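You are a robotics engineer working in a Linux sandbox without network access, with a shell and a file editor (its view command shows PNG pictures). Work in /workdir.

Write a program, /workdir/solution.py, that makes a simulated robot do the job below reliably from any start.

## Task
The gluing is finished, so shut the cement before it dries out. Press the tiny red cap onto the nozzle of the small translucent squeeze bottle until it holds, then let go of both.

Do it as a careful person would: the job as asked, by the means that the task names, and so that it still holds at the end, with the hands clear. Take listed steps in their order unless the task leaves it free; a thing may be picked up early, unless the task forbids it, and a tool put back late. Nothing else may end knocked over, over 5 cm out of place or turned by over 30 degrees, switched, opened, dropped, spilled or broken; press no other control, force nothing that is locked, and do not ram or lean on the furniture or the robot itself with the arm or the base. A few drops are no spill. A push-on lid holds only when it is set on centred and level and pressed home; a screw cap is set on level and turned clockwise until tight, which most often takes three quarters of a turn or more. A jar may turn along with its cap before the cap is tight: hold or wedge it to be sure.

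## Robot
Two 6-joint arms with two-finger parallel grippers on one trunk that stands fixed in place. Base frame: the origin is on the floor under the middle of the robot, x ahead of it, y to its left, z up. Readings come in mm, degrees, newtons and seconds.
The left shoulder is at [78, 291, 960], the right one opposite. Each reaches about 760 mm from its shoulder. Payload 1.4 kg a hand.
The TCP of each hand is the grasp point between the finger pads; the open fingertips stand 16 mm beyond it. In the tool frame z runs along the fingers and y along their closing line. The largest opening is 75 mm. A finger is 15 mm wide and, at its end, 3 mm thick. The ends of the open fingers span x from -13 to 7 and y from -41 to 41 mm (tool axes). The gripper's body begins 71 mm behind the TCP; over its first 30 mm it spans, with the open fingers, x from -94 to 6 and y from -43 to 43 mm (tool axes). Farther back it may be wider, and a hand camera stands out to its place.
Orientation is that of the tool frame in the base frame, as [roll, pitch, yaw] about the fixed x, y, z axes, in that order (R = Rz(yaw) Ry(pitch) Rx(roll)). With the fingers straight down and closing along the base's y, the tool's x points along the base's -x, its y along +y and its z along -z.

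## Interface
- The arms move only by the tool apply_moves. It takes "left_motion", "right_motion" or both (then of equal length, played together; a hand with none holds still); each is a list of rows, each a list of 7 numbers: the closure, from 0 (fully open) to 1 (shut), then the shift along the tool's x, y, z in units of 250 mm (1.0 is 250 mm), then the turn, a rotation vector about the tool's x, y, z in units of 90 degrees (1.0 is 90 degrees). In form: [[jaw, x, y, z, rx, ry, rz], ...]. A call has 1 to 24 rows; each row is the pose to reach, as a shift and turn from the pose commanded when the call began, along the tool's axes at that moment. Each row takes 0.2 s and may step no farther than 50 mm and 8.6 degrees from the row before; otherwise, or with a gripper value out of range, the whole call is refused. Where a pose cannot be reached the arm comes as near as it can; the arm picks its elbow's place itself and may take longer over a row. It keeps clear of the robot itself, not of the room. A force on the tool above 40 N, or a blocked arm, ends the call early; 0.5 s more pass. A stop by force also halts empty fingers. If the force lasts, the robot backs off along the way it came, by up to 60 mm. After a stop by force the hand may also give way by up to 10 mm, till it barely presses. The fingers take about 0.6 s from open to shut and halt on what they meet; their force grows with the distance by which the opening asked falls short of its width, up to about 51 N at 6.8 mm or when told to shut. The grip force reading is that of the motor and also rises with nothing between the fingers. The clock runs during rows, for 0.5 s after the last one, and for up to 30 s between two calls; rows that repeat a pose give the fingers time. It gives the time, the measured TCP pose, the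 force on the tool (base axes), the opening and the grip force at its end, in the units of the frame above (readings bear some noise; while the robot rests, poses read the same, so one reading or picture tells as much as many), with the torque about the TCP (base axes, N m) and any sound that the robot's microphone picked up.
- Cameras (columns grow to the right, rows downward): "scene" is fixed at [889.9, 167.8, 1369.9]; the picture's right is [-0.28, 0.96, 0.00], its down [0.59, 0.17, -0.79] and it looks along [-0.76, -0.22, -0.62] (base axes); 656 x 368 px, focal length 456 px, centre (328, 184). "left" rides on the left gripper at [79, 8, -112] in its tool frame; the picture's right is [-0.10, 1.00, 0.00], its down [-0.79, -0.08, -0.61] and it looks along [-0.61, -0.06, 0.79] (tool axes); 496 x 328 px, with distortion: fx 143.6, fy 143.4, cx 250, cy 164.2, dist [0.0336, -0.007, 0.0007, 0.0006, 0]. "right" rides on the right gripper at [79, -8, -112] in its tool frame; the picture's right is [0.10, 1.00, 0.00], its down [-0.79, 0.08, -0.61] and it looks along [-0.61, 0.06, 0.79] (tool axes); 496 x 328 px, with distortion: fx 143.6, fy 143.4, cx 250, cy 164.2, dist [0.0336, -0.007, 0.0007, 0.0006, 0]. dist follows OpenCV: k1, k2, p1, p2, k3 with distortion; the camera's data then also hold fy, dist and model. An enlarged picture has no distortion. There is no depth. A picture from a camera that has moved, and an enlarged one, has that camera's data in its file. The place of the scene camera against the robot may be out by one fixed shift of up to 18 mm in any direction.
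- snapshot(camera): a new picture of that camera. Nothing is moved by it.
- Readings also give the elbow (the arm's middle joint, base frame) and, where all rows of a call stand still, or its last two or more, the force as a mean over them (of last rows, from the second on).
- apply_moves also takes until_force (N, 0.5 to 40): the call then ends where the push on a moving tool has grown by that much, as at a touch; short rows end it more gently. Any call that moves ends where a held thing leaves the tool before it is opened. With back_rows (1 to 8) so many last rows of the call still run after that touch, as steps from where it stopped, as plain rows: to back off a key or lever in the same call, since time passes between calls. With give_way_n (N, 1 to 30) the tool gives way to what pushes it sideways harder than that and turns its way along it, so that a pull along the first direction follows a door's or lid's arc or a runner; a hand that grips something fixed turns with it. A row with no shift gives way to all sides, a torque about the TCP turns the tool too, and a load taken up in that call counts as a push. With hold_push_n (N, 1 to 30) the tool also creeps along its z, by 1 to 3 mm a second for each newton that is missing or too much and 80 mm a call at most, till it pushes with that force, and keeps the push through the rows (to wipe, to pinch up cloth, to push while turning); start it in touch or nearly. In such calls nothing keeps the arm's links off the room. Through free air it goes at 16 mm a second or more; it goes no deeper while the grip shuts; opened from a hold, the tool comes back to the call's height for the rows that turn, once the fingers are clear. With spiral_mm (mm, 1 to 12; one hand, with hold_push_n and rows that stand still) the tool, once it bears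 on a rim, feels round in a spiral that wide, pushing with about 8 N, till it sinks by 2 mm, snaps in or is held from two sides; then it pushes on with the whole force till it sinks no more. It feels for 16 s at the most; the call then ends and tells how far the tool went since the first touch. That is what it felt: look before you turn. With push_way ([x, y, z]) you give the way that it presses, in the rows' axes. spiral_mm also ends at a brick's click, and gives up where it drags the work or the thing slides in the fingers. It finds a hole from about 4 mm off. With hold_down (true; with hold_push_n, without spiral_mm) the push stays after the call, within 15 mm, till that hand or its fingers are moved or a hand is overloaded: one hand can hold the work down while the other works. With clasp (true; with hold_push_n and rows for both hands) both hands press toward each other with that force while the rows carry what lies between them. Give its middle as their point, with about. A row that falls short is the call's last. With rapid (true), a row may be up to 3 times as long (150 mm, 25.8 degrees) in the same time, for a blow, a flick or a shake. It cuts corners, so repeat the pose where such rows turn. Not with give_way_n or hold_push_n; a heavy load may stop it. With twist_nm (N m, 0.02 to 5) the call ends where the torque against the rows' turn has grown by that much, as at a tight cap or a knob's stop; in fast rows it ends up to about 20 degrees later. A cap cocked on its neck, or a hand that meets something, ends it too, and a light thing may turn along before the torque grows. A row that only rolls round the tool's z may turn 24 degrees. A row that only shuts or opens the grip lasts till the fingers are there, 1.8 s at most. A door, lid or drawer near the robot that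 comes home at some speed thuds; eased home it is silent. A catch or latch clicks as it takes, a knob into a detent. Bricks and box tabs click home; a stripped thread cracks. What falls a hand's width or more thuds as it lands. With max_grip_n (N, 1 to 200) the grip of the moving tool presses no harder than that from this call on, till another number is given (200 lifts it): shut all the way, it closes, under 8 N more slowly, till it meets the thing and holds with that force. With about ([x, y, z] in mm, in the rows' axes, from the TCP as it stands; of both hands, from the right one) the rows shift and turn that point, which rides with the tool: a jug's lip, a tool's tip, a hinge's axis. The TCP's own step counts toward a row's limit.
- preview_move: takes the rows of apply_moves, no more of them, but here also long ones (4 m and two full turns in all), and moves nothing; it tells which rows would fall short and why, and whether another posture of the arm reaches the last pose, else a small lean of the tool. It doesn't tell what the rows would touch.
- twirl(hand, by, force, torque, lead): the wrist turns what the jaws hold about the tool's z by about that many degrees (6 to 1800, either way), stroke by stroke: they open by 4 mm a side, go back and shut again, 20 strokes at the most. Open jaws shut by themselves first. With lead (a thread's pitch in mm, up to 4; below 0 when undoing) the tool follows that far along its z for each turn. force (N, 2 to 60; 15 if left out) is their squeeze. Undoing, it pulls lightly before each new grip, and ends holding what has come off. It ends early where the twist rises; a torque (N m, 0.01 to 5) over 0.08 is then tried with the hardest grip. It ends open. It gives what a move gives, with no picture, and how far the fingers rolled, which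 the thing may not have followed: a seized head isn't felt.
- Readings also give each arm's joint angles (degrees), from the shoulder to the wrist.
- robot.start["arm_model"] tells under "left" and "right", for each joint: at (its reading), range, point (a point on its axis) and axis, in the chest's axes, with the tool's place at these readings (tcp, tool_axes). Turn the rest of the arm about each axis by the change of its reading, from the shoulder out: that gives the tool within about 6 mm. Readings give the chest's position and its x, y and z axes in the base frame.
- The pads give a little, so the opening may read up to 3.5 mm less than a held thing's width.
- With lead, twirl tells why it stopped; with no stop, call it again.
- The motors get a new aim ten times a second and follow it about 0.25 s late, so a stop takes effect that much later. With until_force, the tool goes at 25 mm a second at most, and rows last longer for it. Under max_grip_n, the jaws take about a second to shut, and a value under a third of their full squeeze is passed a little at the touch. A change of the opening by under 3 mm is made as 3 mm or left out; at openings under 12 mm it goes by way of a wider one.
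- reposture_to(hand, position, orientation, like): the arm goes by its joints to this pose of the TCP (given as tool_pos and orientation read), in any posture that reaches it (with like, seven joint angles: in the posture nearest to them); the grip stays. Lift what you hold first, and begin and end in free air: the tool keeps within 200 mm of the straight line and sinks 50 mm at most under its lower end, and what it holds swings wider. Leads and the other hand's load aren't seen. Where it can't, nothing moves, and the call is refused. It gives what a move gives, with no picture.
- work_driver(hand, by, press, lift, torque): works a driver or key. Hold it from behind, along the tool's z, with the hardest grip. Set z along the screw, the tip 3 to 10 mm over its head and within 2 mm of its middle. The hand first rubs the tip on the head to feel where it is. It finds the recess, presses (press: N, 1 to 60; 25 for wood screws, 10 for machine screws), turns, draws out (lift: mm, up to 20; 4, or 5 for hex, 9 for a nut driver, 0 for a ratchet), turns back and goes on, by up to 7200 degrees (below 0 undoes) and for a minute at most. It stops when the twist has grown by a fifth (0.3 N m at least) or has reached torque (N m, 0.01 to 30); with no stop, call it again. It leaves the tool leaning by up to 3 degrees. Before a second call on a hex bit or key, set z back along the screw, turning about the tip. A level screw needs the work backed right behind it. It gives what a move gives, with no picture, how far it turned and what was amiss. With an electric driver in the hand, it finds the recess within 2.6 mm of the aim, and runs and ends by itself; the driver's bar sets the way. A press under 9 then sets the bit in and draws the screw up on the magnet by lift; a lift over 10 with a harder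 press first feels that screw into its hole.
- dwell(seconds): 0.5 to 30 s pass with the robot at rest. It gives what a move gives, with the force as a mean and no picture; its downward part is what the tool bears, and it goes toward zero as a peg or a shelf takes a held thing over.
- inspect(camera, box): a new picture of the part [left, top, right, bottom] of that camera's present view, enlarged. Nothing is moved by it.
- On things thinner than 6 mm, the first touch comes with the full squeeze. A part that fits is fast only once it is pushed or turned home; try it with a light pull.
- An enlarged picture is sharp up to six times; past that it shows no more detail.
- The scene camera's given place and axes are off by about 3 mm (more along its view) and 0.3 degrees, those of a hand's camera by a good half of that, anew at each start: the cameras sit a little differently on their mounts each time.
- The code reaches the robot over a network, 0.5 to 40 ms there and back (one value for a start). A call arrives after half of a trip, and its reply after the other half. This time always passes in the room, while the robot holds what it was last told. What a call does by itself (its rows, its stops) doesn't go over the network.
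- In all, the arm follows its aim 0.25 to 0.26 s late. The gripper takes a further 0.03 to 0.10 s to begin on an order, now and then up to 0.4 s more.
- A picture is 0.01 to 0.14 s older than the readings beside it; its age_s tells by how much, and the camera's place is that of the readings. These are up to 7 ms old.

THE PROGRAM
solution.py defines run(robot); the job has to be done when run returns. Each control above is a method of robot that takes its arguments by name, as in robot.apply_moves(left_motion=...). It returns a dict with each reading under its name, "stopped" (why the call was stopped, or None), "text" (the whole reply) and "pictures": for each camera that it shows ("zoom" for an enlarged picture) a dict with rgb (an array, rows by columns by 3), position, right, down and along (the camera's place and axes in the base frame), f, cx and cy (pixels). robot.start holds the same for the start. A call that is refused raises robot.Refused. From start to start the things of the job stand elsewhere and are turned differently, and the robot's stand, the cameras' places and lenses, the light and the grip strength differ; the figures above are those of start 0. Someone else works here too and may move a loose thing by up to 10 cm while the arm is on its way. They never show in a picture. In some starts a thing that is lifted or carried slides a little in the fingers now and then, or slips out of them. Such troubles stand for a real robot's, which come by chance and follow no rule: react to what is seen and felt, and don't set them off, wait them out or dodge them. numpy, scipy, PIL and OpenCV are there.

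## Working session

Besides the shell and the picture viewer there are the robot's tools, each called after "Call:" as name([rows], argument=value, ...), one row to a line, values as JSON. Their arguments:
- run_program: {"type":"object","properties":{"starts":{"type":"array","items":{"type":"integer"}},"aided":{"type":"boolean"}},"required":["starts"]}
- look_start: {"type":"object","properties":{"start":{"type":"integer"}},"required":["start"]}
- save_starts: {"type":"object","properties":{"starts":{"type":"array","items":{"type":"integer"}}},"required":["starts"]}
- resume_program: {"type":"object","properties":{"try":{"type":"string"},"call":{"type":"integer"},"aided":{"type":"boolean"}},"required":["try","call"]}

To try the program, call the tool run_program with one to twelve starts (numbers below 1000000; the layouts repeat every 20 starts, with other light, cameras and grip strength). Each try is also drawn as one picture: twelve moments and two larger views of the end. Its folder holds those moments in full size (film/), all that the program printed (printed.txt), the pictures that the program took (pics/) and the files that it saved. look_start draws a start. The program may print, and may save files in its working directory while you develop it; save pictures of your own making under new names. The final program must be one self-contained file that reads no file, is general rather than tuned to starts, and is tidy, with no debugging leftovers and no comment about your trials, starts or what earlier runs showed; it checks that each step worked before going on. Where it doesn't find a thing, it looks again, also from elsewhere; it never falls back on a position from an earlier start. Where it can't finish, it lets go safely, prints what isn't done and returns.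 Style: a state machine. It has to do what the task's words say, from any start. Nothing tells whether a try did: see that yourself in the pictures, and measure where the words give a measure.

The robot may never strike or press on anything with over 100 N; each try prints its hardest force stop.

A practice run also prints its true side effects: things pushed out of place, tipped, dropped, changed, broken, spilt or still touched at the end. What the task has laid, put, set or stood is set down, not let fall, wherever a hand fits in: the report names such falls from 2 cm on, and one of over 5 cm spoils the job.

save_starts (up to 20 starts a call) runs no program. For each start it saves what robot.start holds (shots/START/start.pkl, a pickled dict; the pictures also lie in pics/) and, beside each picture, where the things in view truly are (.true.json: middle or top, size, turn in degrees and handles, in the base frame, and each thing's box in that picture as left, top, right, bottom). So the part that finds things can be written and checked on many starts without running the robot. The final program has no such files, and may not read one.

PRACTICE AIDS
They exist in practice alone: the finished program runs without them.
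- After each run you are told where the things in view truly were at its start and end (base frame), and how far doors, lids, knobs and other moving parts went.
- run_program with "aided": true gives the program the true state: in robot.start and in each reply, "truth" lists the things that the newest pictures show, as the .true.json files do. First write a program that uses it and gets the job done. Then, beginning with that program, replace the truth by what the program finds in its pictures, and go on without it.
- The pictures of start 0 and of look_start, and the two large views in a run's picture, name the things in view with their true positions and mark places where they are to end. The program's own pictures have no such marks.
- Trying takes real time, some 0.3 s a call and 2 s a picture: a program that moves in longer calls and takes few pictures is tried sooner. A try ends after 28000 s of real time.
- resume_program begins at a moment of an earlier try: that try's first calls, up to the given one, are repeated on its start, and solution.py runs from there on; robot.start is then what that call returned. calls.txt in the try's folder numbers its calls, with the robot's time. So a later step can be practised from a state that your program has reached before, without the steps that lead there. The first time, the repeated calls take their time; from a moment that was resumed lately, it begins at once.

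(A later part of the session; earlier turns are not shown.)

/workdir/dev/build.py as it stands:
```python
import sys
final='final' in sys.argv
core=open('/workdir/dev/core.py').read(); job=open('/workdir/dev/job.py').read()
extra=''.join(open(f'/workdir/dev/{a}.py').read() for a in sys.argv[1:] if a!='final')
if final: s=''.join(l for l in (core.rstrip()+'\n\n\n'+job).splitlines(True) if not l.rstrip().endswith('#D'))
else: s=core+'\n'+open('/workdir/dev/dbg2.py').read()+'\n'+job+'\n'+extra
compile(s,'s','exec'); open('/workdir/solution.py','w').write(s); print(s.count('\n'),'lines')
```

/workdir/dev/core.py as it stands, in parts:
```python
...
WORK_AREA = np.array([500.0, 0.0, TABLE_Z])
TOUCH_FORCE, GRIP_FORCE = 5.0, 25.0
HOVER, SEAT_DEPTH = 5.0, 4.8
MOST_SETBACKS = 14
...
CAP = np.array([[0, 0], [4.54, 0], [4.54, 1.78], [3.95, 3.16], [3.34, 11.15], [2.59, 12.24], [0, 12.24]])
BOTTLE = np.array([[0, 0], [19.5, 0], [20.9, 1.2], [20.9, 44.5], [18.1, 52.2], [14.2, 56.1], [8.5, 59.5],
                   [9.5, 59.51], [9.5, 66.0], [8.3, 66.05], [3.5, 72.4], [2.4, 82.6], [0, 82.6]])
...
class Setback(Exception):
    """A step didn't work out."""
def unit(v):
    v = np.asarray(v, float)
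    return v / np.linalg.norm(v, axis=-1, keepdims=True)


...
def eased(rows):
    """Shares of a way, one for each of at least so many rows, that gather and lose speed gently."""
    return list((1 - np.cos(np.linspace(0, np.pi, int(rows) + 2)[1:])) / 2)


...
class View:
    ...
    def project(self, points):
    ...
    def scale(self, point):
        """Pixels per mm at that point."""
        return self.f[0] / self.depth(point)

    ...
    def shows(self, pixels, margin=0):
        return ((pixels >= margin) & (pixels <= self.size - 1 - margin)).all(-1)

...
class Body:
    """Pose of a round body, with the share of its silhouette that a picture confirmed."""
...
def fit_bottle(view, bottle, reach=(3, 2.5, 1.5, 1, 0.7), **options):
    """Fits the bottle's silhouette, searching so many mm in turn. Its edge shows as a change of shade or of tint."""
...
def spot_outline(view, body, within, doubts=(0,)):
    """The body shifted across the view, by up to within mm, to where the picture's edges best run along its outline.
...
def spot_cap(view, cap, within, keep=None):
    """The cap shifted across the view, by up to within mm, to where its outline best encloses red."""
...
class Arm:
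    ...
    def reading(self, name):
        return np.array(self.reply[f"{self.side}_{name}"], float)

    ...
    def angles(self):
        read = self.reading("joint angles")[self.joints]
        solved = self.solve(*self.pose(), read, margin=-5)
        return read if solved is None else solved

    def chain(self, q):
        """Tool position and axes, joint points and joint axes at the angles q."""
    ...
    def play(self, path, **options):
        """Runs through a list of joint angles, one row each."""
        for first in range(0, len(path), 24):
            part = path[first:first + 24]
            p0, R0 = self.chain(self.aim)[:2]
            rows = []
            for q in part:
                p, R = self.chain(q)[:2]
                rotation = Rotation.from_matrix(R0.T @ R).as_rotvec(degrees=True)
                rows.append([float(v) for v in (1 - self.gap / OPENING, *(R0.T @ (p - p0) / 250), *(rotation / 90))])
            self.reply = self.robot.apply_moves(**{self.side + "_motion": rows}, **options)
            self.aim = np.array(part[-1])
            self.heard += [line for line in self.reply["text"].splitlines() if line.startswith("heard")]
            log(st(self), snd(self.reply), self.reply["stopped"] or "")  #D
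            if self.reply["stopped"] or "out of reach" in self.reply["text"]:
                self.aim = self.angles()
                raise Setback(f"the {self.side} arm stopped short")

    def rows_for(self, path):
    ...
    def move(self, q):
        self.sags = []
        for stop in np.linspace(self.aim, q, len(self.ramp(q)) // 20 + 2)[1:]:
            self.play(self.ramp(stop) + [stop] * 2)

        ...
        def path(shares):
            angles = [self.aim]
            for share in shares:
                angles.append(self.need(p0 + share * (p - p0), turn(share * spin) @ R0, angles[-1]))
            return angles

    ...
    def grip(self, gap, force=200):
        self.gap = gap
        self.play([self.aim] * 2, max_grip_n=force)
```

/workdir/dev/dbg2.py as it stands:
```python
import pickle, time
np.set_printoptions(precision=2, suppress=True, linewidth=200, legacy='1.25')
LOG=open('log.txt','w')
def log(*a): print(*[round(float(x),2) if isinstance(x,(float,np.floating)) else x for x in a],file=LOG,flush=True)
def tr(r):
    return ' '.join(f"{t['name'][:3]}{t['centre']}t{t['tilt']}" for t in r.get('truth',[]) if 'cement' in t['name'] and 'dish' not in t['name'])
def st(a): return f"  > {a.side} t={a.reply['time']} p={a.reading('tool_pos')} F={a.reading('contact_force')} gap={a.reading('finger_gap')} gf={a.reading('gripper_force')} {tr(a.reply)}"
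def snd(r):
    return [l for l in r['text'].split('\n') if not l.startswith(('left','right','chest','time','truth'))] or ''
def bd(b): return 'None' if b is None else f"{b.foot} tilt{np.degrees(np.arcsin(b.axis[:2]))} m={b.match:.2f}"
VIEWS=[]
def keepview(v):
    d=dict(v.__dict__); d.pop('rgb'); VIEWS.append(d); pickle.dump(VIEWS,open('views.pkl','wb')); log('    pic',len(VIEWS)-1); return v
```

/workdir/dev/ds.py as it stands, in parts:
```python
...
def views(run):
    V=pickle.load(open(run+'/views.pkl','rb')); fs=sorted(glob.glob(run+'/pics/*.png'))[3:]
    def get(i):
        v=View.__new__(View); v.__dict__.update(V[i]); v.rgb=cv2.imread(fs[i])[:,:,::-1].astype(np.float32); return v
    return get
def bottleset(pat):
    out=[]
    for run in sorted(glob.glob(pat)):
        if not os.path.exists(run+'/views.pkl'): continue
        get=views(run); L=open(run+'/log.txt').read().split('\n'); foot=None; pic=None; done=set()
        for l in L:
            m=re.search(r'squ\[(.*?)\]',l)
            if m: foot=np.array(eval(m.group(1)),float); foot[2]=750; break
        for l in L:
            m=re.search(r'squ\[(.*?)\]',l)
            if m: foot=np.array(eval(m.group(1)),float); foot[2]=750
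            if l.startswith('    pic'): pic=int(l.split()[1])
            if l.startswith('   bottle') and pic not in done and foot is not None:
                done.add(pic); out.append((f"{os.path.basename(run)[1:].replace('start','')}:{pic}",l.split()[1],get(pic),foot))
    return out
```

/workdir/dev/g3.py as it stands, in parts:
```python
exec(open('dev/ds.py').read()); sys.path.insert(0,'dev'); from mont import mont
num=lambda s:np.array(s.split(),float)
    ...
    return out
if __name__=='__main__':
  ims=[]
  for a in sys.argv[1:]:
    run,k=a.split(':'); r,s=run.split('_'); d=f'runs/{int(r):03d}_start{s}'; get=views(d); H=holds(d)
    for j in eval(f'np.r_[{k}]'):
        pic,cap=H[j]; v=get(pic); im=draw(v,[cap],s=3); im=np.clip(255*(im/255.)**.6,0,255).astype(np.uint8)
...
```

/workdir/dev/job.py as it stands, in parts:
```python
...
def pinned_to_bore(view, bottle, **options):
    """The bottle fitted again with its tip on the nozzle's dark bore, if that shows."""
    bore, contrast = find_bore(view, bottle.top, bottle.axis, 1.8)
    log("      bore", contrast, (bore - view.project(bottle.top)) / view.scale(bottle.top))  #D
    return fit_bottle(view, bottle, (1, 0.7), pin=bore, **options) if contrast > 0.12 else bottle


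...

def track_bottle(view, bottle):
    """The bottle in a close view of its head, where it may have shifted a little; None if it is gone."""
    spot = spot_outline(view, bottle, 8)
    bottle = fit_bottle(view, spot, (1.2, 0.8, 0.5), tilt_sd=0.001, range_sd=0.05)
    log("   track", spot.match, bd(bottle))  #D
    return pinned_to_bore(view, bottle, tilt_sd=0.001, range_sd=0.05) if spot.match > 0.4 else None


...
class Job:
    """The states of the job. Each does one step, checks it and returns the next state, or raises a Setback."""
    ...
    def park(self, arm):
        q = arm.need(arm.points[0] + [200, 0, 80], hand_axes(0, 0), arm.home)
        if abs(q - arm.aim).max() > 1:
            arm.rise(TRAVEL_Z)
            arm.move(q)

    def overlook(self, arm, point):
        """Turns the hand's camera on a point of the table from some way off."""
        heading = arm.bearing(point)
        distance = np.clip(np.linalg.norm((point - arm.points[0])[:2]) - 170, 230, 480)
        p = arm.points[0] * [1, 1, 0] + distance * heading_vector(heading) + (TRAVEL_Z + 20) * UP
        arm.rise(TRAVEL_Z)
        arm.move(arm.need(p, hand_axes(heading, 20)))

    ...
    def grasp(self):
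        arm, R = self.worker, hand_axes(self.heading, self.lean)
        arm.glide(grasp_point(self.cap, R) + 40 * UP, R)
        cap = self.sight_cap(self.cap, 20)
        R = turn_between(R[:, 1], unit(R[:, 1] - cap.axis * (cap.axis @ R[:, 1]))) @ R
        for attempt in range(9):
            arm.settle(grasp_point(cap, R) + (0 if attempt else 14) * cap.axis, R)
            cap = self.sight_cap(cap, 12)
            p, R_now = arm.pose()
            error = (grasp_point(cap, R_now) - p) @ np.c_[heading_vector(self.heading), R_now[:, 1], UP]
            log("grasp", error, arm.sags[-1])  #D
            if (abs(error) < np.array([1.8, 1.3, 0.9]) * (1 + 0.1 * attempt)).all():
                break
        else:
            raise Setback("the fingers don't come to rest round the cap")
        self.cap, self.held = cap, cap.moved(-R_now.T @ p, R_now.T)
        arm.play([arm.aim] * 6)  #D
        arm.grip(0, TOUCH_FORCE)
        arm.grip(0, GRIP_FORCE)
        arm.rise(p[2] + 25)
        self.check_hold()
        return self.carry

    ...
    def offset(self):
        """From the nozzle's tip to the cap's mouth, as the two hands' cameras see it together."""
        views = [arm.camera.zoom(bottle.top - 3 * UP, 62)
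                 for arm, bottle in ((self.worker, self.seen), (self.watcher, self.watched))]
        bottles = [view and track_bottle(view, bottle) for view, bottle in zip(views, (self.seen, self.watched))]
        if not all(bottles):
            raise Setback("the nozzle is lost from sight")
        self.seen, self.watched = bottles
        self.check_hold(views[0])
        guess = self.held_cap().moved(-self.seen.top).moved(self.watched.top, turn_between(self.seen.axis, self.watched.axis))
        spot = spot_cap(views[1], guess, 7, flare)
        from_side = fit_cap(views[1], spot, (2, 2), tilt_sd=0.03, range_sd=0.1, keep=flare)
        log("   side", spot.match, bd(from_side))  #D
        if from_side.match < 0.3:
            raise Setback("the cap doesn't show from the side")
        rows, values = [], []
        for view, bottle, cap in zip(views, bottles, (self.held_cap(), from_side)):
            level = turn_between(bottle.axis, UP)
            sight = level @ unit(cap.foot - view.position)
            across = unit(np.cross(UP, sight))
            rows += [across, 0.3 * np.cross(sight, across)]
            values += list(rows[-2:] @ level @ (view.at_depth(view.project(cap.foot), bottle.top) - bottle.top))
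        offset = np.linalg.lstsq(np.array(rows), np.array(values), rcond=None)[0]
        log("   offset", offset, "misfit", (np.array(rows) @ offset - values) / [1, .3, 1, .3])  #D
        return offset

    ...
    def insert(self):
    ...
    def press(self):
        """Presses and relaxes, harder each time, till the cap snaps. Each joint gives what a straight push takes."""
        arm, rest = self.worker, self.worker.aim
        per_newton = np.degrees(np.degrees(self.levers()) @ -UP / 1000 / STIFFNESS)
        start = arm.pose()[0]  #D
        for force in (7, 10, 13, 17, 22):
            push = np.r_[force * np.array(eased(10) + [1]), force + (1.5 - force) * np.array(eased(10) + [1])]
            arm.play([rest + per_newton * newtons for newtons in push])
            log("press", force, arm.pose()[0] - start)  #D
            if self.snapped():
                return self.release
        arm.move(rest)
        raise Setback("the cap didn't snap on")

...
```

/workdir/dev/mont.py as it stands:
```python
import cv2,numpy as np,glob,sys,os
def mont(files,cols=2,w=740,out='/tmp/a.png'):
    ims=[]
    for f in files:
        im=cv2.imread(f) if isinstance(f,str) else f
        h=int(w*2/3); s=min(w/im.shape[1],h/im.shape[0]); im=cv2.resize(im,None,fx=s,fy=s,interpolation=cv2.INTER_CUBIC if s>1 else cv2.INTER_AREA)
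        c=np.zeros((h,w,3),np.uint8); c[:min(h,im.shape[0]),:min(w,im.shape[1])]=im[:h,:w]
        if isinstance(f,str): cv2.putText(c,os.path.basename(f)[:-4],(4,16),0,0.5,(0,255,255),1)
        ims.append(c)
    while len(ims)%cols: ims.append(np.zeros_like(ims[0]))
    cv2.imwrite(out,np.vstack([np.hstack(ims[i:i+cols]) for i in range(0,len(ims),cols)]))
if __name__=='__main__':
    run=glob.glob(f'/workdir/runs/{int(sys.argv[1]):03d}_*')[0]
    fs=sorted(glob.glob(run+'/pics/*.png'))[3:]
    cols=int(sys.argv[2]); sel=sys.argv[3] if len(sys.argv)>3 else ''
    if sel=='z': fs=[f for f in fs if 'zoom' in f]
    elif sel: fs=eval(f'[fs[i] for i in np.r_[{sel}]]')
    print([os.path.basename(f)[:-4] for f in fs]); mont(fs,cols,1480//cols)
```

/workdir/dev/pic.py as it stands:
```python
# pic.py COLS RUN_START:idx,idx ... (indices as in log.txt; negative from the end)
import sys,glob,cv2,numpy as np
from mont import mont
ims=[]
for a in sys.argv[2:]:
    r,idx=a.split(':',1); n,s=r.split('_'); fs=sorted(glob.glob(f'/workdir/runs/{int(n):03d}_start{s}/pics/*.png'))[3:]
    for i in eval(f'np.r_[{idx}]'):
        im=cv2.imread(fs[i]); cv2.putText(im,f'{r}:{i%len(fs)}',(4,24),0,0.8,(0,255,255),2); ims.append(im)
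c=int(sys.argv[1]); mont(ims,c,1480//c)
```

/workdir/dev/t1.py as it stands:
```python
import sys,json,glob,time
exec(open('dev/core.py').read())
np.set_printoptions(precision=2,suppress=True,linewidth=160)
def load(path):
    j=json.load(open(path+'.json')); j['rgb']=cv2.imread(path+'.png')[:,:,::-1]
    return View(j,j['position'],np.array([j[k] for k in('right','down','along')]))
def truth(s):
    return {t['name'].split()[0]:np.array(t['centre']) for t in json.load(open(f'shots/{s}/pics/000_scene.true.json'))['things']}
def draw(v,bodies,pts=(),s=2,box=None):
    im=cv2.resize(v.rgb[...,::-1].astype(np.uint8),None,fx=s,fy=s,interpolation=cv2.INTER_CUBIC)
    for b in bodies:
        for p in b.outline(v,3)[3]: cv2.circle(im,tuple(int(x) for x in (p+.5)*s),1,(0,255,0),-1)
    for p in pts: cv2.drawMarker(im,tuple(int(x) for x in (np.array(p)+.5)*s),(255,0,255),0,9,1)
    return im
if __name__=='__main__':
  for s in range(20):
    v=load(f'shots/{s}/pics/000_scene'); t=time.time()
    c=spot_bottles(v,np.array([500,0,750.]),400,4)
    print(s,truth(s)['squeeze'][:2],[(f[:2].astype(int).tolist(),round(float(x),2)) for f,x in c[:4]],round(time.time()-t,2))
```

```bash
cd /workdir; grep -n "" runs/030_start76/calls.txt | sed -n 44,54p; cat > /tmp/r.py <<'E'
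def run(robot):
    r=robot.apply_moves(right_motion=[[1-40/75,0,0,0,0,0,0]]*2,max_grip_n=200)
    print([l for l in r['text'].split('\n') if not l.startswith('left')], r['stopped'])
E
cp /tmp/r.py solution.py
```

```text
44:44 57.2 s inspect
45:45 57.2 s inspect
46:46 60.0 s apply_moves
47:47 60.1 s inspect
48:48 60.1 s inspect
49:49 63.7 s apply_moves
50:50 63.8 s inspect
51:51 63.8 s inspect
52:52 69.4 s apply_moves
53:53 70.7 s apply_moves
54:54 71.6 s apply_moves
```

Call:
resume_program(try="030_start76", call=52)

```text
start 76: the program ran to its end; ended at 71 s after 1 calls; force stops 0; side effects: none; picture: runs/031_start76/film.png
truly, at the start (base frame, mm): squeeze bottle of plastic cement middle [523.0, -14.0, 791.0], turned 145.0 degrees; red cap of the cement bottle middle [537.0, -85.0, 756.0], turned -45.0 degrees; square yellow-rimmed tray middle [433.0, 311.0, 760.0], turned -42.0 degrees
truly, at the end (base frame, mm): squeeze bottle of plastic cement middle [527.0, -12.0, 791.0], turned 145.0 degrees; red cap of the cement bottle middle [527.0, -12.0, 834.0], turned -44.0 degrees; plain-headed moulding middle [653.0, 55.0, 754.0], turned -20.0 degrees; cone peg middle [659.0, -42.0, 752.0], turned -165.0 degrees; cone peg middle [672.0, -33.0, 752.0], turned -155.0 degrees; cone peg middle [681.0, -64.0, 752.0], turned 115.0 degrees; cone peg middle [691.0, -43.0, 752.0], turned 70.0 degrees; clear cement dish middle [726.0, 31.0, 753.0], turned -45.0 degrees; plain-headed moulding middle [714.0, 221.0, 754.0], turned 75.0 degrees; square yellow-rimmed tray middle [433.0, 311.0, 760.0], turned -42.0 degrees; black-headed moulding middle [809.0, -121.0, 754.0], turned 105.0 degrees; black-headed moulding middle [803.0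, -140.0, 754.0], turned 155.0 degrees; gas lighter middle [862.0, 78.0, 755.0], turned 157.0 degrees; black-headed moulding middle [805.0, -161.0, 754.0], turned -165.0 degrees; sheet of paper with paint spots middle [744.0, 328.0, 1060.0], its own corners [[670.0, 326.0, 1060.0], [753.0, 254.0, 1060.0], [819.0, 329.0, 1060.0], [736.0, 401.0, 1060.0]], 100% lying open; black-headed moulding middle [845.0, -88.0, 754.0], turned 85.0 degrees
['time: 70.7', 'right_tool_pos: [519.9, -8.4, 856.0]', 'right_orientation: [-176.5, 39.5, -145.6]', 'right_contact_force: [-0.9, -0.3, 0.0]', 'right_mean force: [-1.19, -0.72, 0.03]', 'right_wrist_torque: [0.02, -0.04, 0.01]', 'right_finger_gap: 39.9', 'right_gripper_force: 0.1', 'right_joint angles: [33.3, 40.3, 0.0, 84.9, 15.2, 92.8, -0.9]', 'right_elbow: [219.0, -194.9, 1161.0]', "right hand out of reach, approached as far as the arm can: row 1 (row 1: the arm can't take that pose from this posture; short by 0.0 mm and 4.0 degrees)", "right joints allow a turn about the tool's z of: [120.0, -120.0]", 'chest position: [0.1, -0.2, 959.9]', 'chest axes: [[1.0, 0.0, 0.0], [0.0, 1.0, 0.0], [0.0, 0.0, 1.0]]'] None
```

```bash
cd /workdir; for s in 19 60 61 63 68 74; do echo == $s; grep -B40 "STATE verify" runs/030_start$s/log.txt | grep "^  >" | tail -5 | sed 's/\.0\([],]\)/\1/g; s/  */ /g; s/\[ /[/g; s/ \]/]/g; s/, /,/g; s/gf=[0-9.]* //' | cut -c10-150; done; grep -B40 "STATE press" runs/030_start76/log.txt | grep "^  >" | tail -2 | cut -c1-120
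```

```text
== 19
t=59.6 p=[428.6 -78.9 844.7] F=[-2.5 -1.2 2.] gap=7.2 squ[435,-76,792]t0 red[435,-75,835]t2 
t=65.3 p=[429. -79.1 843.4] F=[-2.6 -0.5 3.9] gap=7.2 squ[436,-75,792]t1 red[436,-75,834]t2 ['heard: snap'] 
t=66.5 p=[426.8 -80.5 841.2] F=[-1.5 -0.3 2.2] gap=40.2 squ[435,-76,791]t0 red[435,-76,834]t0 
t=67.8 p=[428.8 -79.4 848.7] F=[1.9 1.4 -0.7] gap=40.2 squ[435,-76,791]t0 red[435,-76,834]t0 
t=69.3 p=[427.3 -79.8 875.4] F=[-0.2 -0.7 -2.7] gap=40.2 squ[435,-76,791]t0 red[435,-76,834]t0 
== 60
t=66.5 p=[334.3 48.1 856.2] F=[-1.8 -1. 3.9] gap=6.5 squ[337,43,791]t0 red[337,44,835]t2 
t=71.8 p=[333.8 48. 855.2] F=[-0.9 -1.4 2.3] gap=6.5 squ[337,43,791]t0 red[337,43,834]t2 ['heard: snap'] 
t=72.9 p=[331.8 45.6 851.3] F=[-0.2 -0.3 2.] gap=39.7 squ[337,43,791]t0 red[337,43,834]t0 
t=74.2 p=[333.9 47. 862.] F=[0.7 2.1 -0.3] gap=39.7 squ[337,43,791]t0 red[337,43,834]t0 
t=75.5 p=[333.5 45.5 874.5] F=[0.7 -0.7 -2.2] gap=39.7 squ[337,43,791]t0 red[337,43,834]t0 
== 61
t=61.8 p=[405.6 -21.6 851.8] F=[-3.4 -2.9 2.9] gap=6.5 squ[409,-22,791]t0 red[409,-22,835]t1 
t=67.4 p=[406.5 -21.8 850.7] F=[-0.2 -0.2 4.3] gap=6.5 squ[410,-21,792]t0 red[410,-21,834]t1 ['heard: snap'] 
t=68.5 p=[403.4 -24.1 847.6] F=[-0.9 -0.2 2.1] gap=40.3 squ[410,-22,791]t0 red[410,-22,834]t0 
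t=69.8 p=[404.3 -23.9 855.4] F=[1.1 0.9 -2.1] gap=40.3 squ[410,-22,791]t0 red[410,-22,834]t0 
t=71.4 p=[404.7 -23.5 875.5] F=[-0.3 -0.2 -1.7] gap=40.3 squ[410,-22,791]t0 red[410,-22,834]t0 
== 63
t=81.9 p=[555.9 12.3 838.6] F=[-1.7 -0.9 3.6] gap=6.9 squ[556,19,792]t0 red[557,19,835]t1 
t=87.2 p=[555.9 12.9 837.4] F=[-3.6 -1.8 4.4] gap=6.9 squ[557,19,792]t1 red[557,19,834]t1 ['heard: snap'] 
t=88.3 p=[548.3 7.8 824.5] F=[-1.6 -1.1 1.6] gap=39.8 squ[557,19,791]t0 red[557,19,834]t0 
t=89.7 p=[549.8 9.3 831.3] F=[1.4 0.2 -2.] gap=39.8 squ[557,19,791]t0 red[557,19,834]t0 
t=91.4 p=[552.3 10.5 870.5] F=[1.1 -0.1 -1.9] gap=39.8 squ[557,19,791]t0 red[557,19,834]t0 
== 68
t=69.0 p=[633.9 33. 866.1] F=[-2.3 -1.1 0.7] gap=6.7 squ[639,30,792]t0 red[640,30,835]t1 
t=74.6 p=[635.1 33.2 864.3] F=[2.7 1.4 3.5] gap=6.7 squ[640,30,792]t1 red[640,31,834]t1 ['heard: snap'] 
t=75.8 p=[629.4 29.9 850.9] F=[-0.4 0. 1.] gap=39.5 squ[640,30,791]t0 red[640,30,834]t0 
t=77.1 p=[633.1 32. 862.2] F=[13.3 7.7 -1.4] gap=39.5 squ[640,30,791]t0 red[640,30,834]t0 
t=78.2 p=[631.6 31.2 866.3] F=[-1. -0.7 -1.8] gap=39.5 squ[640,30,791]t0 red[640,30,834]t0 
== 74
t=55.4 p=[508.6 -9. 851.7] F=[-4.3 -2.6 2.6] gap=6.2 squ[512,-7,791]t0 red[511,-7,835]t1 
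t=60.9 p=[509.1 -8.5 850.2] F=[0.7 0. 4.4] gap=6.2 squ[512,-7,792]t1 red[512,-7,834]t1 ['heard: snap'] 
t=62.2 p=[506.2 -10.2 847.] F=[-2.8 -0.9 2.] gap=40.2 squ[512,-7,791]t0 red[512,-7,834]t0 
t=63.6 p=[505.3 -10.8 849.8] F=[3.2 2.7 -1.9] gap=40.2 squ[512,-7,791]t0 red[512,-7,834]t0 
t=65.1 p=[505.9 -10.7 870.9] F=[-0.2 -0.3 -2.8] gap=40.2 squ[512,-7,791]t0 red[512,-7,834]t0 
  > right t=60.0 p=[519.9  -8.6 867.3] F=[-0.2 -0.4  0.8] gap=6.9 gf=34.2 squ[523.0, -14.0, 791.0]t0 red[524.0, -13.0, 8
  > right t=63.7 p=[518.9  -9.2 856.2] F=[-3.6 -2.5  1.5] gap=6.9 gf=34.6 squ[523.0, -14.0, 791.0]t0 red[523.0, -14.0, 8
```

```bash
cd /workdir; grep -B3 "SETBACK" runs/030_start9/log.txt | grep -v "^  >" | cut -c1-90;  grep -B8 "SETBACK" runs/030_start9/log.txt | grep pic | tr -s ' \n' ' '; grep "^hold\|^pose" runs/030_start9/log.txt | cut -c1-120 | sed -n '1,8p'
```

```text
   track 0.37 [615.73  92.23 761.72] tilt[-2.32  4.7 ] m=0.35
   track 0.61 [625.65 120.08 774.03] tilt[-5.12 -6.43] m=0.75
      bore 0.1 [ 0.74 -0.56]
SETBACK the nozzle is lost from sight
--
   track 0.4 [614.51  91.76 761.13] tilt[-1.09  4.15] m=0.36
   track 0.63 [625.98 119.59 774.65] tilt[-5.34 -6.71] m=0.79
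      bore 0.1 [ 0.55 -0.41]
SETBACK the nozzle is lost from sight
--
      bore 0.34 [ 0.31 -0.21]
hold [10.17  0.   17.4 ] [-0.04  0.06  0.09] 0.67 [611.01  98.13 848.71] tilt[0.84 3.67] m
   side 0.0 [616.27 105.5  855.51] tilt[-5.87 -6.37] m=0.00
SETBACK the cap doesn't show from the side
 pic 26 pic 27 pic 36 pic 37 pic 42 pic 43 hold [ 8.85 -0.1  16.34] [ 0.08  0.1  -0.45] 4.35 [599.97 -88.87 775.49] tilt[1.15 2.67] m=0.57
pose tilt 0 lean 50.49
hold [10.1  -0.06 17.17] [1.25 0.04 0.83] 2.61 [606.72 106.21 873.38] tilt[3.21 1.03] m=0.65
pose tilt 0 lean 54.4
pose tilt 0 lean 55.96
hold [ 9.89 -0.06 17.28] [-0.21 -0.01  0.11] 1.61 [611.53  93.67 860.71] tilt[-3.63  5.78] m=0.82
hold [10.27  0.   17.2 ] [ 0.38  0.07 -0.07] 3.64 [610.7   99.01 844.99] tilt[-0.28  3.82] m=0.82
pose tilt 0 lean 58.34
```

```bash
cd /workdir; python3 dev/pic.py 3 30_9:24,26,27,36,42,43
```

```text
(no output)
```

View /tmp/a.png

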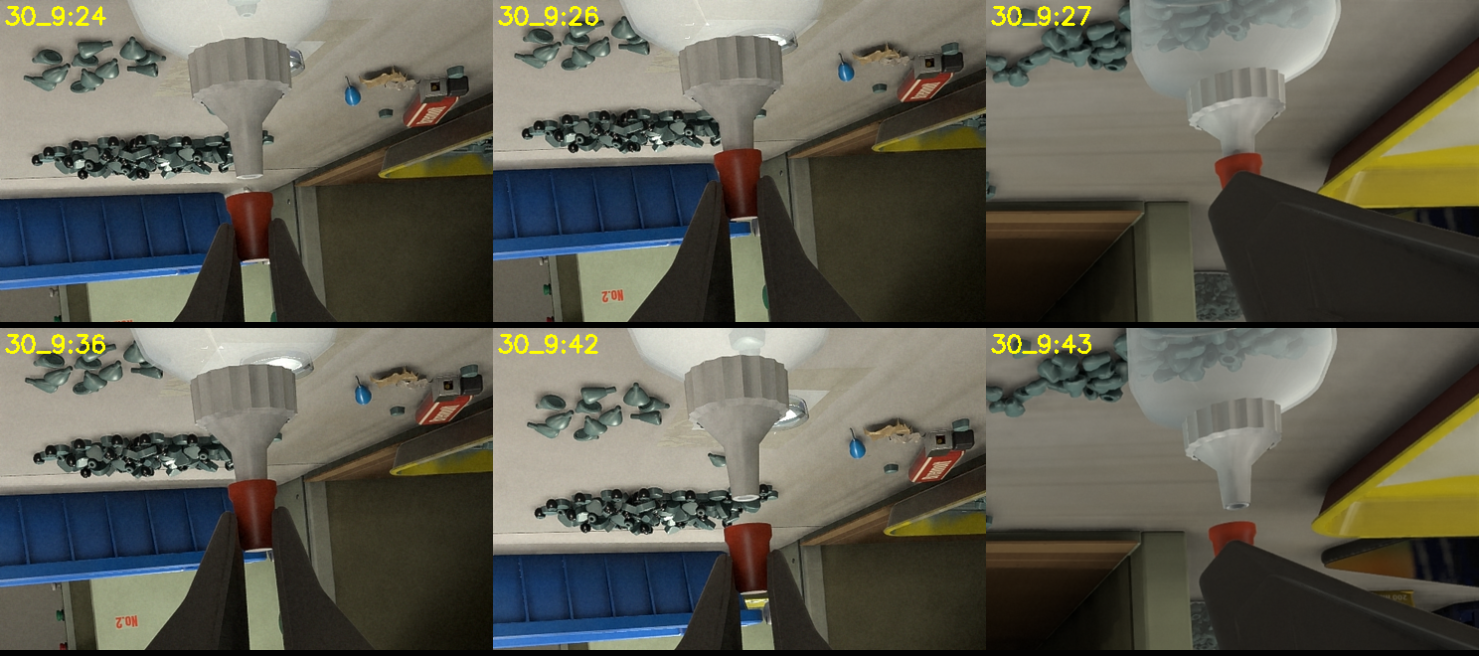

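```bash
cd /workdir; cat > dev/g5.py <<'E'
exec(open('dev/ds.py').read()); sys.path.insert(0,'dev'); from mont import mont
num=lambda s:np.array(s.split(),float)
def body(l,P):
    b=re.findall(r'\[(.*?)\]',l)[-2:]; t=np.sin(np.radians(num(b[1]))); return Body(P,num(b[0]),np.r_[t,np.sqrt(1-t@t)],float(l.split('m=')[1]))
def fits(d):
    out={};L=open(d+'/log.txt').read().split('\n'); q=[]
    for l in L:
        if l.startswith('    pic'): q=(q+[int(l.split()[1])])[-2:]; n=0
        if l.startswith('   track'): out.setdefault(q[n],[]).append(body(l,BOTTLE)); n+=1
        if l.startswith('   bottle'): out.setdefault(q[-1],[]).append(body(l,BOTTLE))
        if l.startswith(('   side','   cap')): out.setdefault(q[-1],[]).append(body(l,CAP))
        if l.startswith('hold'): out.setdefault(q[0] if n else q[-1],[]).append(body(l,CAP))
    return out
if __name__=='__main__':
  ims=[]
  for a in sys.argv[2:]:
    run,k=a.split(':',1); r,s=run.split('_'); d=f'runs/{int(r):03d}_start{s}'; get=views(d); F=fits(d)
    for j in eval(f'np.r_[{k}]'):
        im=draw(get(j),F.get(j,[]),s=2); cv2.putText(im,f'{run}:{j} {[b.match for b in F.get(j,[])]}',(4,34),0,1.2,(0,255,255),2); ims.append(im)
  c=int(sys.argv[1]); mont(ims,c,1480//c)
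E
python3 dev/g5.py 3 30_9:21,24,26,36,41,42; grep -h "track" runs/030*/log.txt | awk '{print int($2*20)/20}' | sort | uniq -c | tr -s ' \n' ' '; grep "bottle left" runs/030_start9/log.txt
```

```text
 1 0.35 1 0.4 2 0.45 6 0.5 1 0.55 16 0.6 14 0.65 5 0.7 8 0.75 44 0.8 16 0.85    bottle left 0.74 [617.23  89.91 760.43] tilt[-0.    3.31] m=0.91
   bottle left 0.77 [614.69  86.75 760.9 ] tilt[-1.5   4.19] m=0.92
   bottle left 0.73 [614.21  90.54 760.9 ] tilt[-0.89  4.  ] m=0.90
   bottle left 0.79 [613.57  90.45 761.58] tilt[-1.09  4.14] m=0.90
   bottle left 0.78 [613.66  90.14 761.14] tilt[-1.06  4.09] m=0.91
   bottle left 0.78 [614.3   87.16 760.66] tilt[0.03 3.49] m=0.90
   bottle left 0.75 [614.14  90.14 760.4 ] tilt[-0.88  3.97] m=0.86
   bottle left 0.82 [613.56  90.82 761.16] tilt[-1.6   4.36] m=0.90
```

View /tmp/a.png

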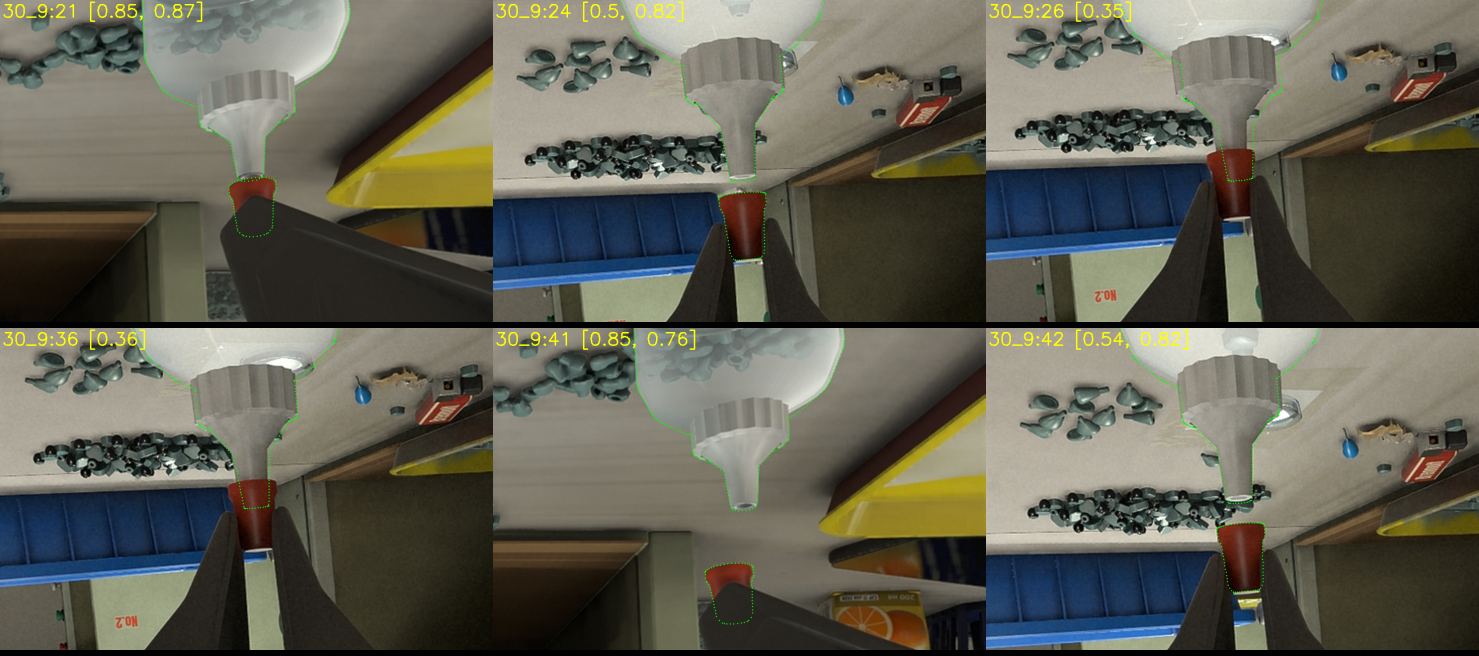

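```bash
cd /workdir; cat > dev/g6.py <<'E'
exec(open('dev/g5.py').read().split("if __name__")[0])
for d in sorted(glob.glob(sys.argv[1])):
    L=open(d+'/log.txt').read().split('\n'); k=[i for i,l in enumerate(L) if l.startswith('insert')]
    if not k: continue
    L=L[:k[-1]]; get=views(d); pic=[int(l.split()[1]) for l in L if l.startswith('    pic')][-2]
    b=body([l for l in L if l.startswith('   track')][-2],BOTTLE); c=body([l for l in L if l.startswith('hold')][-1],CAP); v=get(pic)
    s=unit(b.top-v.position); dd=b.top-4*b.axis-c.foot
    print(d[5:],'range err',(dd@s).round(1),'elev',np.degrees(np.arcsin(-s@b.axis)).round(0),[l.split()[1] for l in L if l.startswith('   track')][-2:],b.match)
E
python3 dev/g6.py 'runs/030*'; grep -B1 "bottle left" runs/030_start9/log.txt | grep pic | tr -s ' \n' ' '; python3 dev/g5.py 2 30_9:12,13,18,19
```

```text
030_start19 range err -2.1 elev 28.0 ['0.66', '0.64'] 0.84
030_start60 range err -2.0 elev 29.0 ['0.69', '0.63'] 0.85
030_start61 range err -1.5 elev 30.0 ['0.7', '0.68'] 0.85
030_start62 range err -1.4 elev 30.0 ['0.65', '0.71'] 0.81
030_start63 range err 0.1 elev 7.0 ['0.46', '0.64'] 0.55
030_start66 range err -1.0 elev 28.0 ['0.65', '0.67'] 0.81
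030_start67 range err -4.4 elev 25.0 ['0.67', '0.67'] 0.79
030_start68 range err 1.0 elev 17.0 ['0.52', '0.62'] 0.56
030_start71 range err -2.9 elev 25.0 ['0.65', '0.66'] 0.78
030_start74 range err -0.8 elev 28.0 ['0.69', '0.7'] 0.83
030_start76 range err -2.3 elev 26.0 ['0.61', '0.61'] 0.77
030_start9 range err 2.7 elev 7.0 ['0.45', '0.59'] 0.43
 pic 14 pic 15 pic 17 pic 29 pic 39 pic 45 pic 46 pic 49 
```

```bash
cd /workdir; cat > dev/g7.py <<'E'
exec(open('dev/g5.py').read().split("if __name__")[0])
ims=[]
for run,back in (('30_9',4),('30_63',4),('30_68',4),('27_3',4)):
    r,s=run.split('_'); d=f'runs/{int(r):03d}_start{s}'; get=views(d); F=fits(d)
    L=open(d+'/log.txt').read().split('STATE press')[0]; j=[int(x) for x in re.findall(r'    pic (\d+)',L)][-back]
    v=get(j); b=F[j][0]; im=draw(v,[b],s=4); c=((v.project(b.top-14*b.axis)+.5)*4).astype(int); h=int(18*4*v.scale(b.top))
    im=cv2.copyMakeBorder(im,400,400,400,400,0)[c[1]+400-h:c[1]+400+h,c[0]+400-h:c[0]+400+h]; ims.append(cv2.resize(im,(700,700),interpolation=cv2.INTER_AREA))
cv2.imwrite('/tmp/a.png',np.vstack([np.hstack(ims[:2]),np.hstack(ims[2:])])[::1,::1]); im=cv2.imread('/tmp/a.png'); cv2.imwrite('/tmp/a.png',cv2.resize(im,(1100,1100),interpolation=cv2.INTER_AREA))
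E
python3 dev/g7.py
```

```text
(no output)
```

View /tmp/a.png

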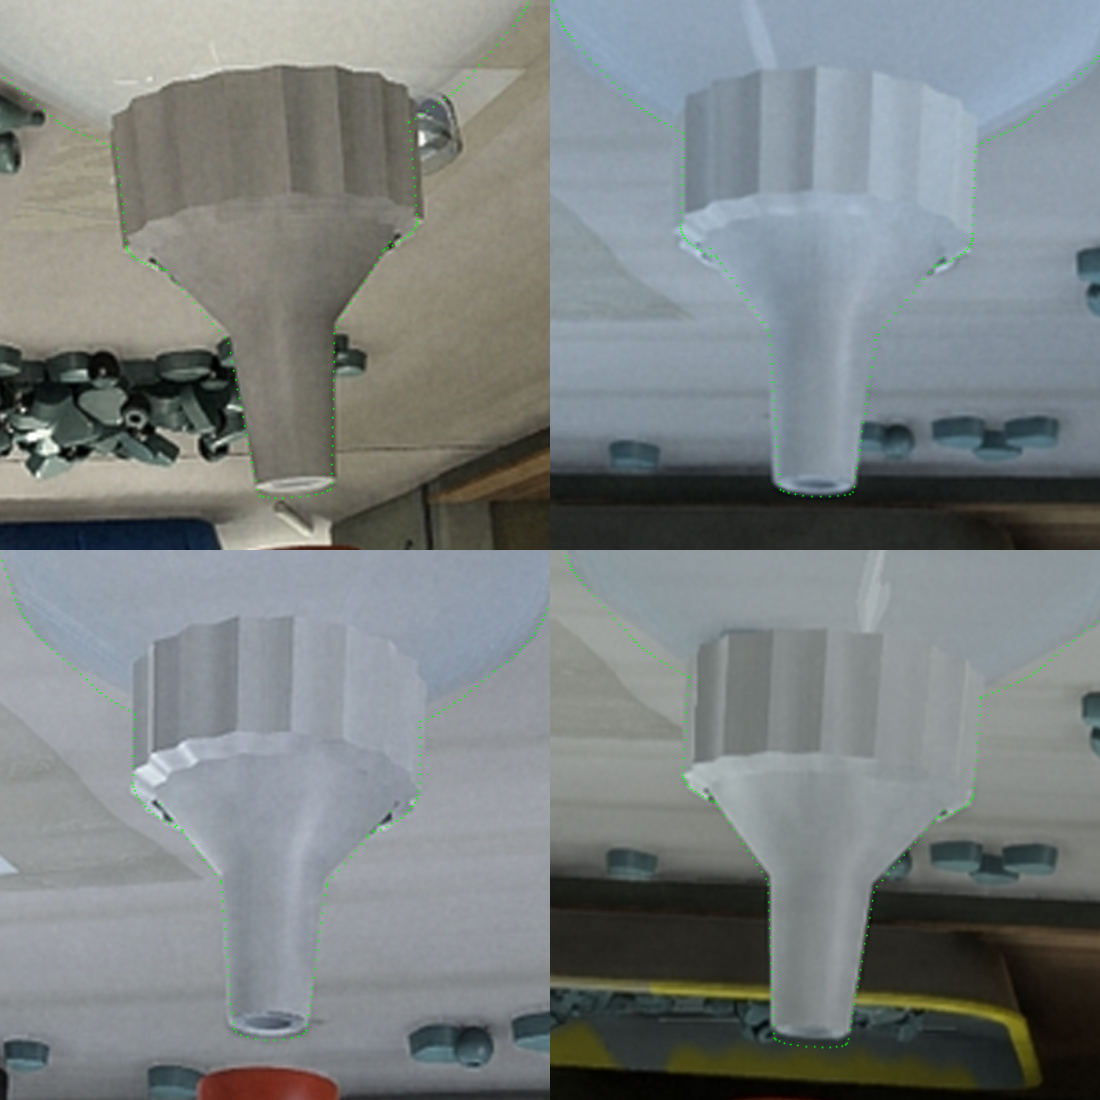

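```bash
cd /workdir
python3 - <<'E'
c=open('dev/core.py').read()
c=c.replace("TOUCH_FORCE, GRIP_FORCE = 5.0, 25.0\nHOVER, SEAT_DEPTH = 5.0, 4.8","GRIP_FORCE, HOVER, SEAT_DEPTH = 25.0, 5.0, 4.8")
c=c.replace('''                self.aim = self.angles()
                raise Setback(f"the {self.side} arm stopped short")
''','''                self.hold_still()
                raise Setback(f"the {self.side} arm stopped short")

    def hold_still(self):
        """Makes the pose that the arm has got to the commanded one."""
        self.aim = self.angles()
        position, orientation, like = (self.reading(name).tolist() for name in ("tool_pos", "orientation", "joint angles"))
        self.reply = self.robot.reposture_to(hand=self.side, position=position, orientation=orientation, like=like)
        log("still", st(self))  #D
''')
open('dev/core.py','w').write(c)
j=open('dev/job.py').read()
j=j.replace('''        arm.play([arm.aim] * 6)  #D
        arm.grip(0, TOUCH_FORCE)
''','')
j=j.replace('''def track_bottle(view, bottle):
    """The bottle in a close view of its head, where it may have shifted a little; None if it is gone."""
    spot = spot_outline(view, bottle, 8)
    bottle = fit_bottle(view, spot, (1.2, 0.8, 0.5), tilt_sd=0.001, range_sd=0.05)
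    log("   track", spot.match, bd(bottle))  #D
    return pinned_to_bore(view, bottle, tilt_sd=0.001, range_sd=0.05) if spot.match > 0.4 else None
''','''def track_bottle(view, bottle, bare):
    """The bottle in a close view of its head, where it may have shifted a little, and how well it shows."""
    spot = spot_outline(view, bottle, 8)
    bottle = fit_bottle(view, spot, (1.2, 0.8, 0.5), tilt_sd=0.001, range_sd=0.05)
    log("   track", spot.match, bd(bottle))  #D
    return pinned_to_bore(view, bottle, tilt_sd=0.001, range_sd=0.05) if bare else bottle, spot.match
''')
j=j.replace('''        bottles = [view and track_bottle(view, bottle) for view, bottle in zip(views, (self.seen, self.watched))]
        if not all(bottles):
            raise Setback("the nozzle is lost from sight")
''','''        bottles, shown = zip(*(track_bottle(view, bottle, self.hover is None) if view else (None, 0)
                               for view, bottle in zip(views, (self.seen, self.watched))))
        if min(shown) < 0.28 or max(shown) < 0.48:
            raise Setback("the nozzle is lost from sight")
''')
j=j.replace("spot = spot_cap(views[1], guess, 7, flare)","spot = spot_cap(views[1], guess, 13, flare)")
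j=j.replace('''            push = np.r_[force * np.array(eased(10) + [1]), force + (1.5 - force) * np.array(eased(10) + [1])]
            arm.play([rest + per_newton * newtons for newtons in push])
''','''            arm.play([rest + per_newton * force * share for share in eased(10) + [1] + eased(10)[::-1] + [0]])
''')
j=j.replace('''        arm.move(rest)
        raise Setback("the cap didn't snap on")''','''        raise Setback("the cap didn't snap on")''')
open('dev/job.py','w').write(j)
E
cat > dev/x7.py <<'E'
def run(robot):
    job = Job(robot); arm = job.worker
    job.overlook(arm, WORK_AREA); print(st(arm), arm.chain(arm.aim)[0])
    arm.hold_still(); print(st(arm), arm.chain(arm.aim)[0], arm.reply['text'][-300:])
    job.park(arm); print(st(arm), arm.chain(arm.aim)[0])
E
python3 dev/build.py x7; sed -n '/^def eased/,/^$/p' dev/core.py
```

```text
1107 lines
def eased(rows):
    """Shares of a way, one for each of at least so many rows, that gather and lose speed gently."""
    return list((1 - np.cos(np.linspace(0, np.pi, int(rows) + 2)[1:])) / 2)
```

Call:
run_program(starts=[3])

```text
start 3: the program ran to its end; ended at 8 s after 3 calls; force stops 0; side effects: none; picture: runs/032_start3/film.png
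truly, at the start (base frame, mm): squeeze bottle of plastic cement middle [556.0, 19.0, 791.0], turned 150.0 degrees; square yellow-rimmed tray middle [504.0, 381.0, 760.0], turned -42.0 degrees; red cap of the cement bottle middle [608.0, -14.0, 756.0], turned -45.0 degrees
truly, at the end (base frame, mm): squeeze bottle of plastic cement middle [556.0, 19.0, 791.0], turned 150.0 degrees; square yellow-rimmed tray middle [504.0, 381.0, 760.0], turned -42.0 degrees; red cap of the cement bottle middle [608.0, -14.0, 756.0], turned -45.0 degrees
  > right t=3.8 p=[359.4 -95.8 913.3] F=[ 0.8 -1.2  0.9] gap=75.0 gf=0.1  [359.57 -95.81 910.  ]
  > right t=4.5 p=[359.7 -96.1 913.3] F=[ 0.3 -0.5  0.4] gap=75.0 gf=0.0  [359.4 -95.8 913.3] .3, -0.5, 0.4]
right_wrist_torque: [-0.01, -0.01, 0.01]
right_finger_gap: 75.0
right_gripper_force: 0.0
right_joint angles: [34.1, 12.3, 0.0, 106.1, 41.3, 89.9, 0.5]
right_elbow: [122.9, -257.1, 1218.1]
chest position: [0.2, 0.0, 959.9]
chest axes: [[1.0, 0.0, 0.0], [0.0, 1.0, 0.0], [0.0, 0.0, 1.0]]
  > right t=8.2 p=[ 262.2 -298.3  997.3] F=[0.3 1.  0. ] gap=75.0 gf=0.1  [ 260.32 -299.98  999.  ]
```

```bash
cd /workdir; python3 dev/build.py
```

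```text
1102 lines
```

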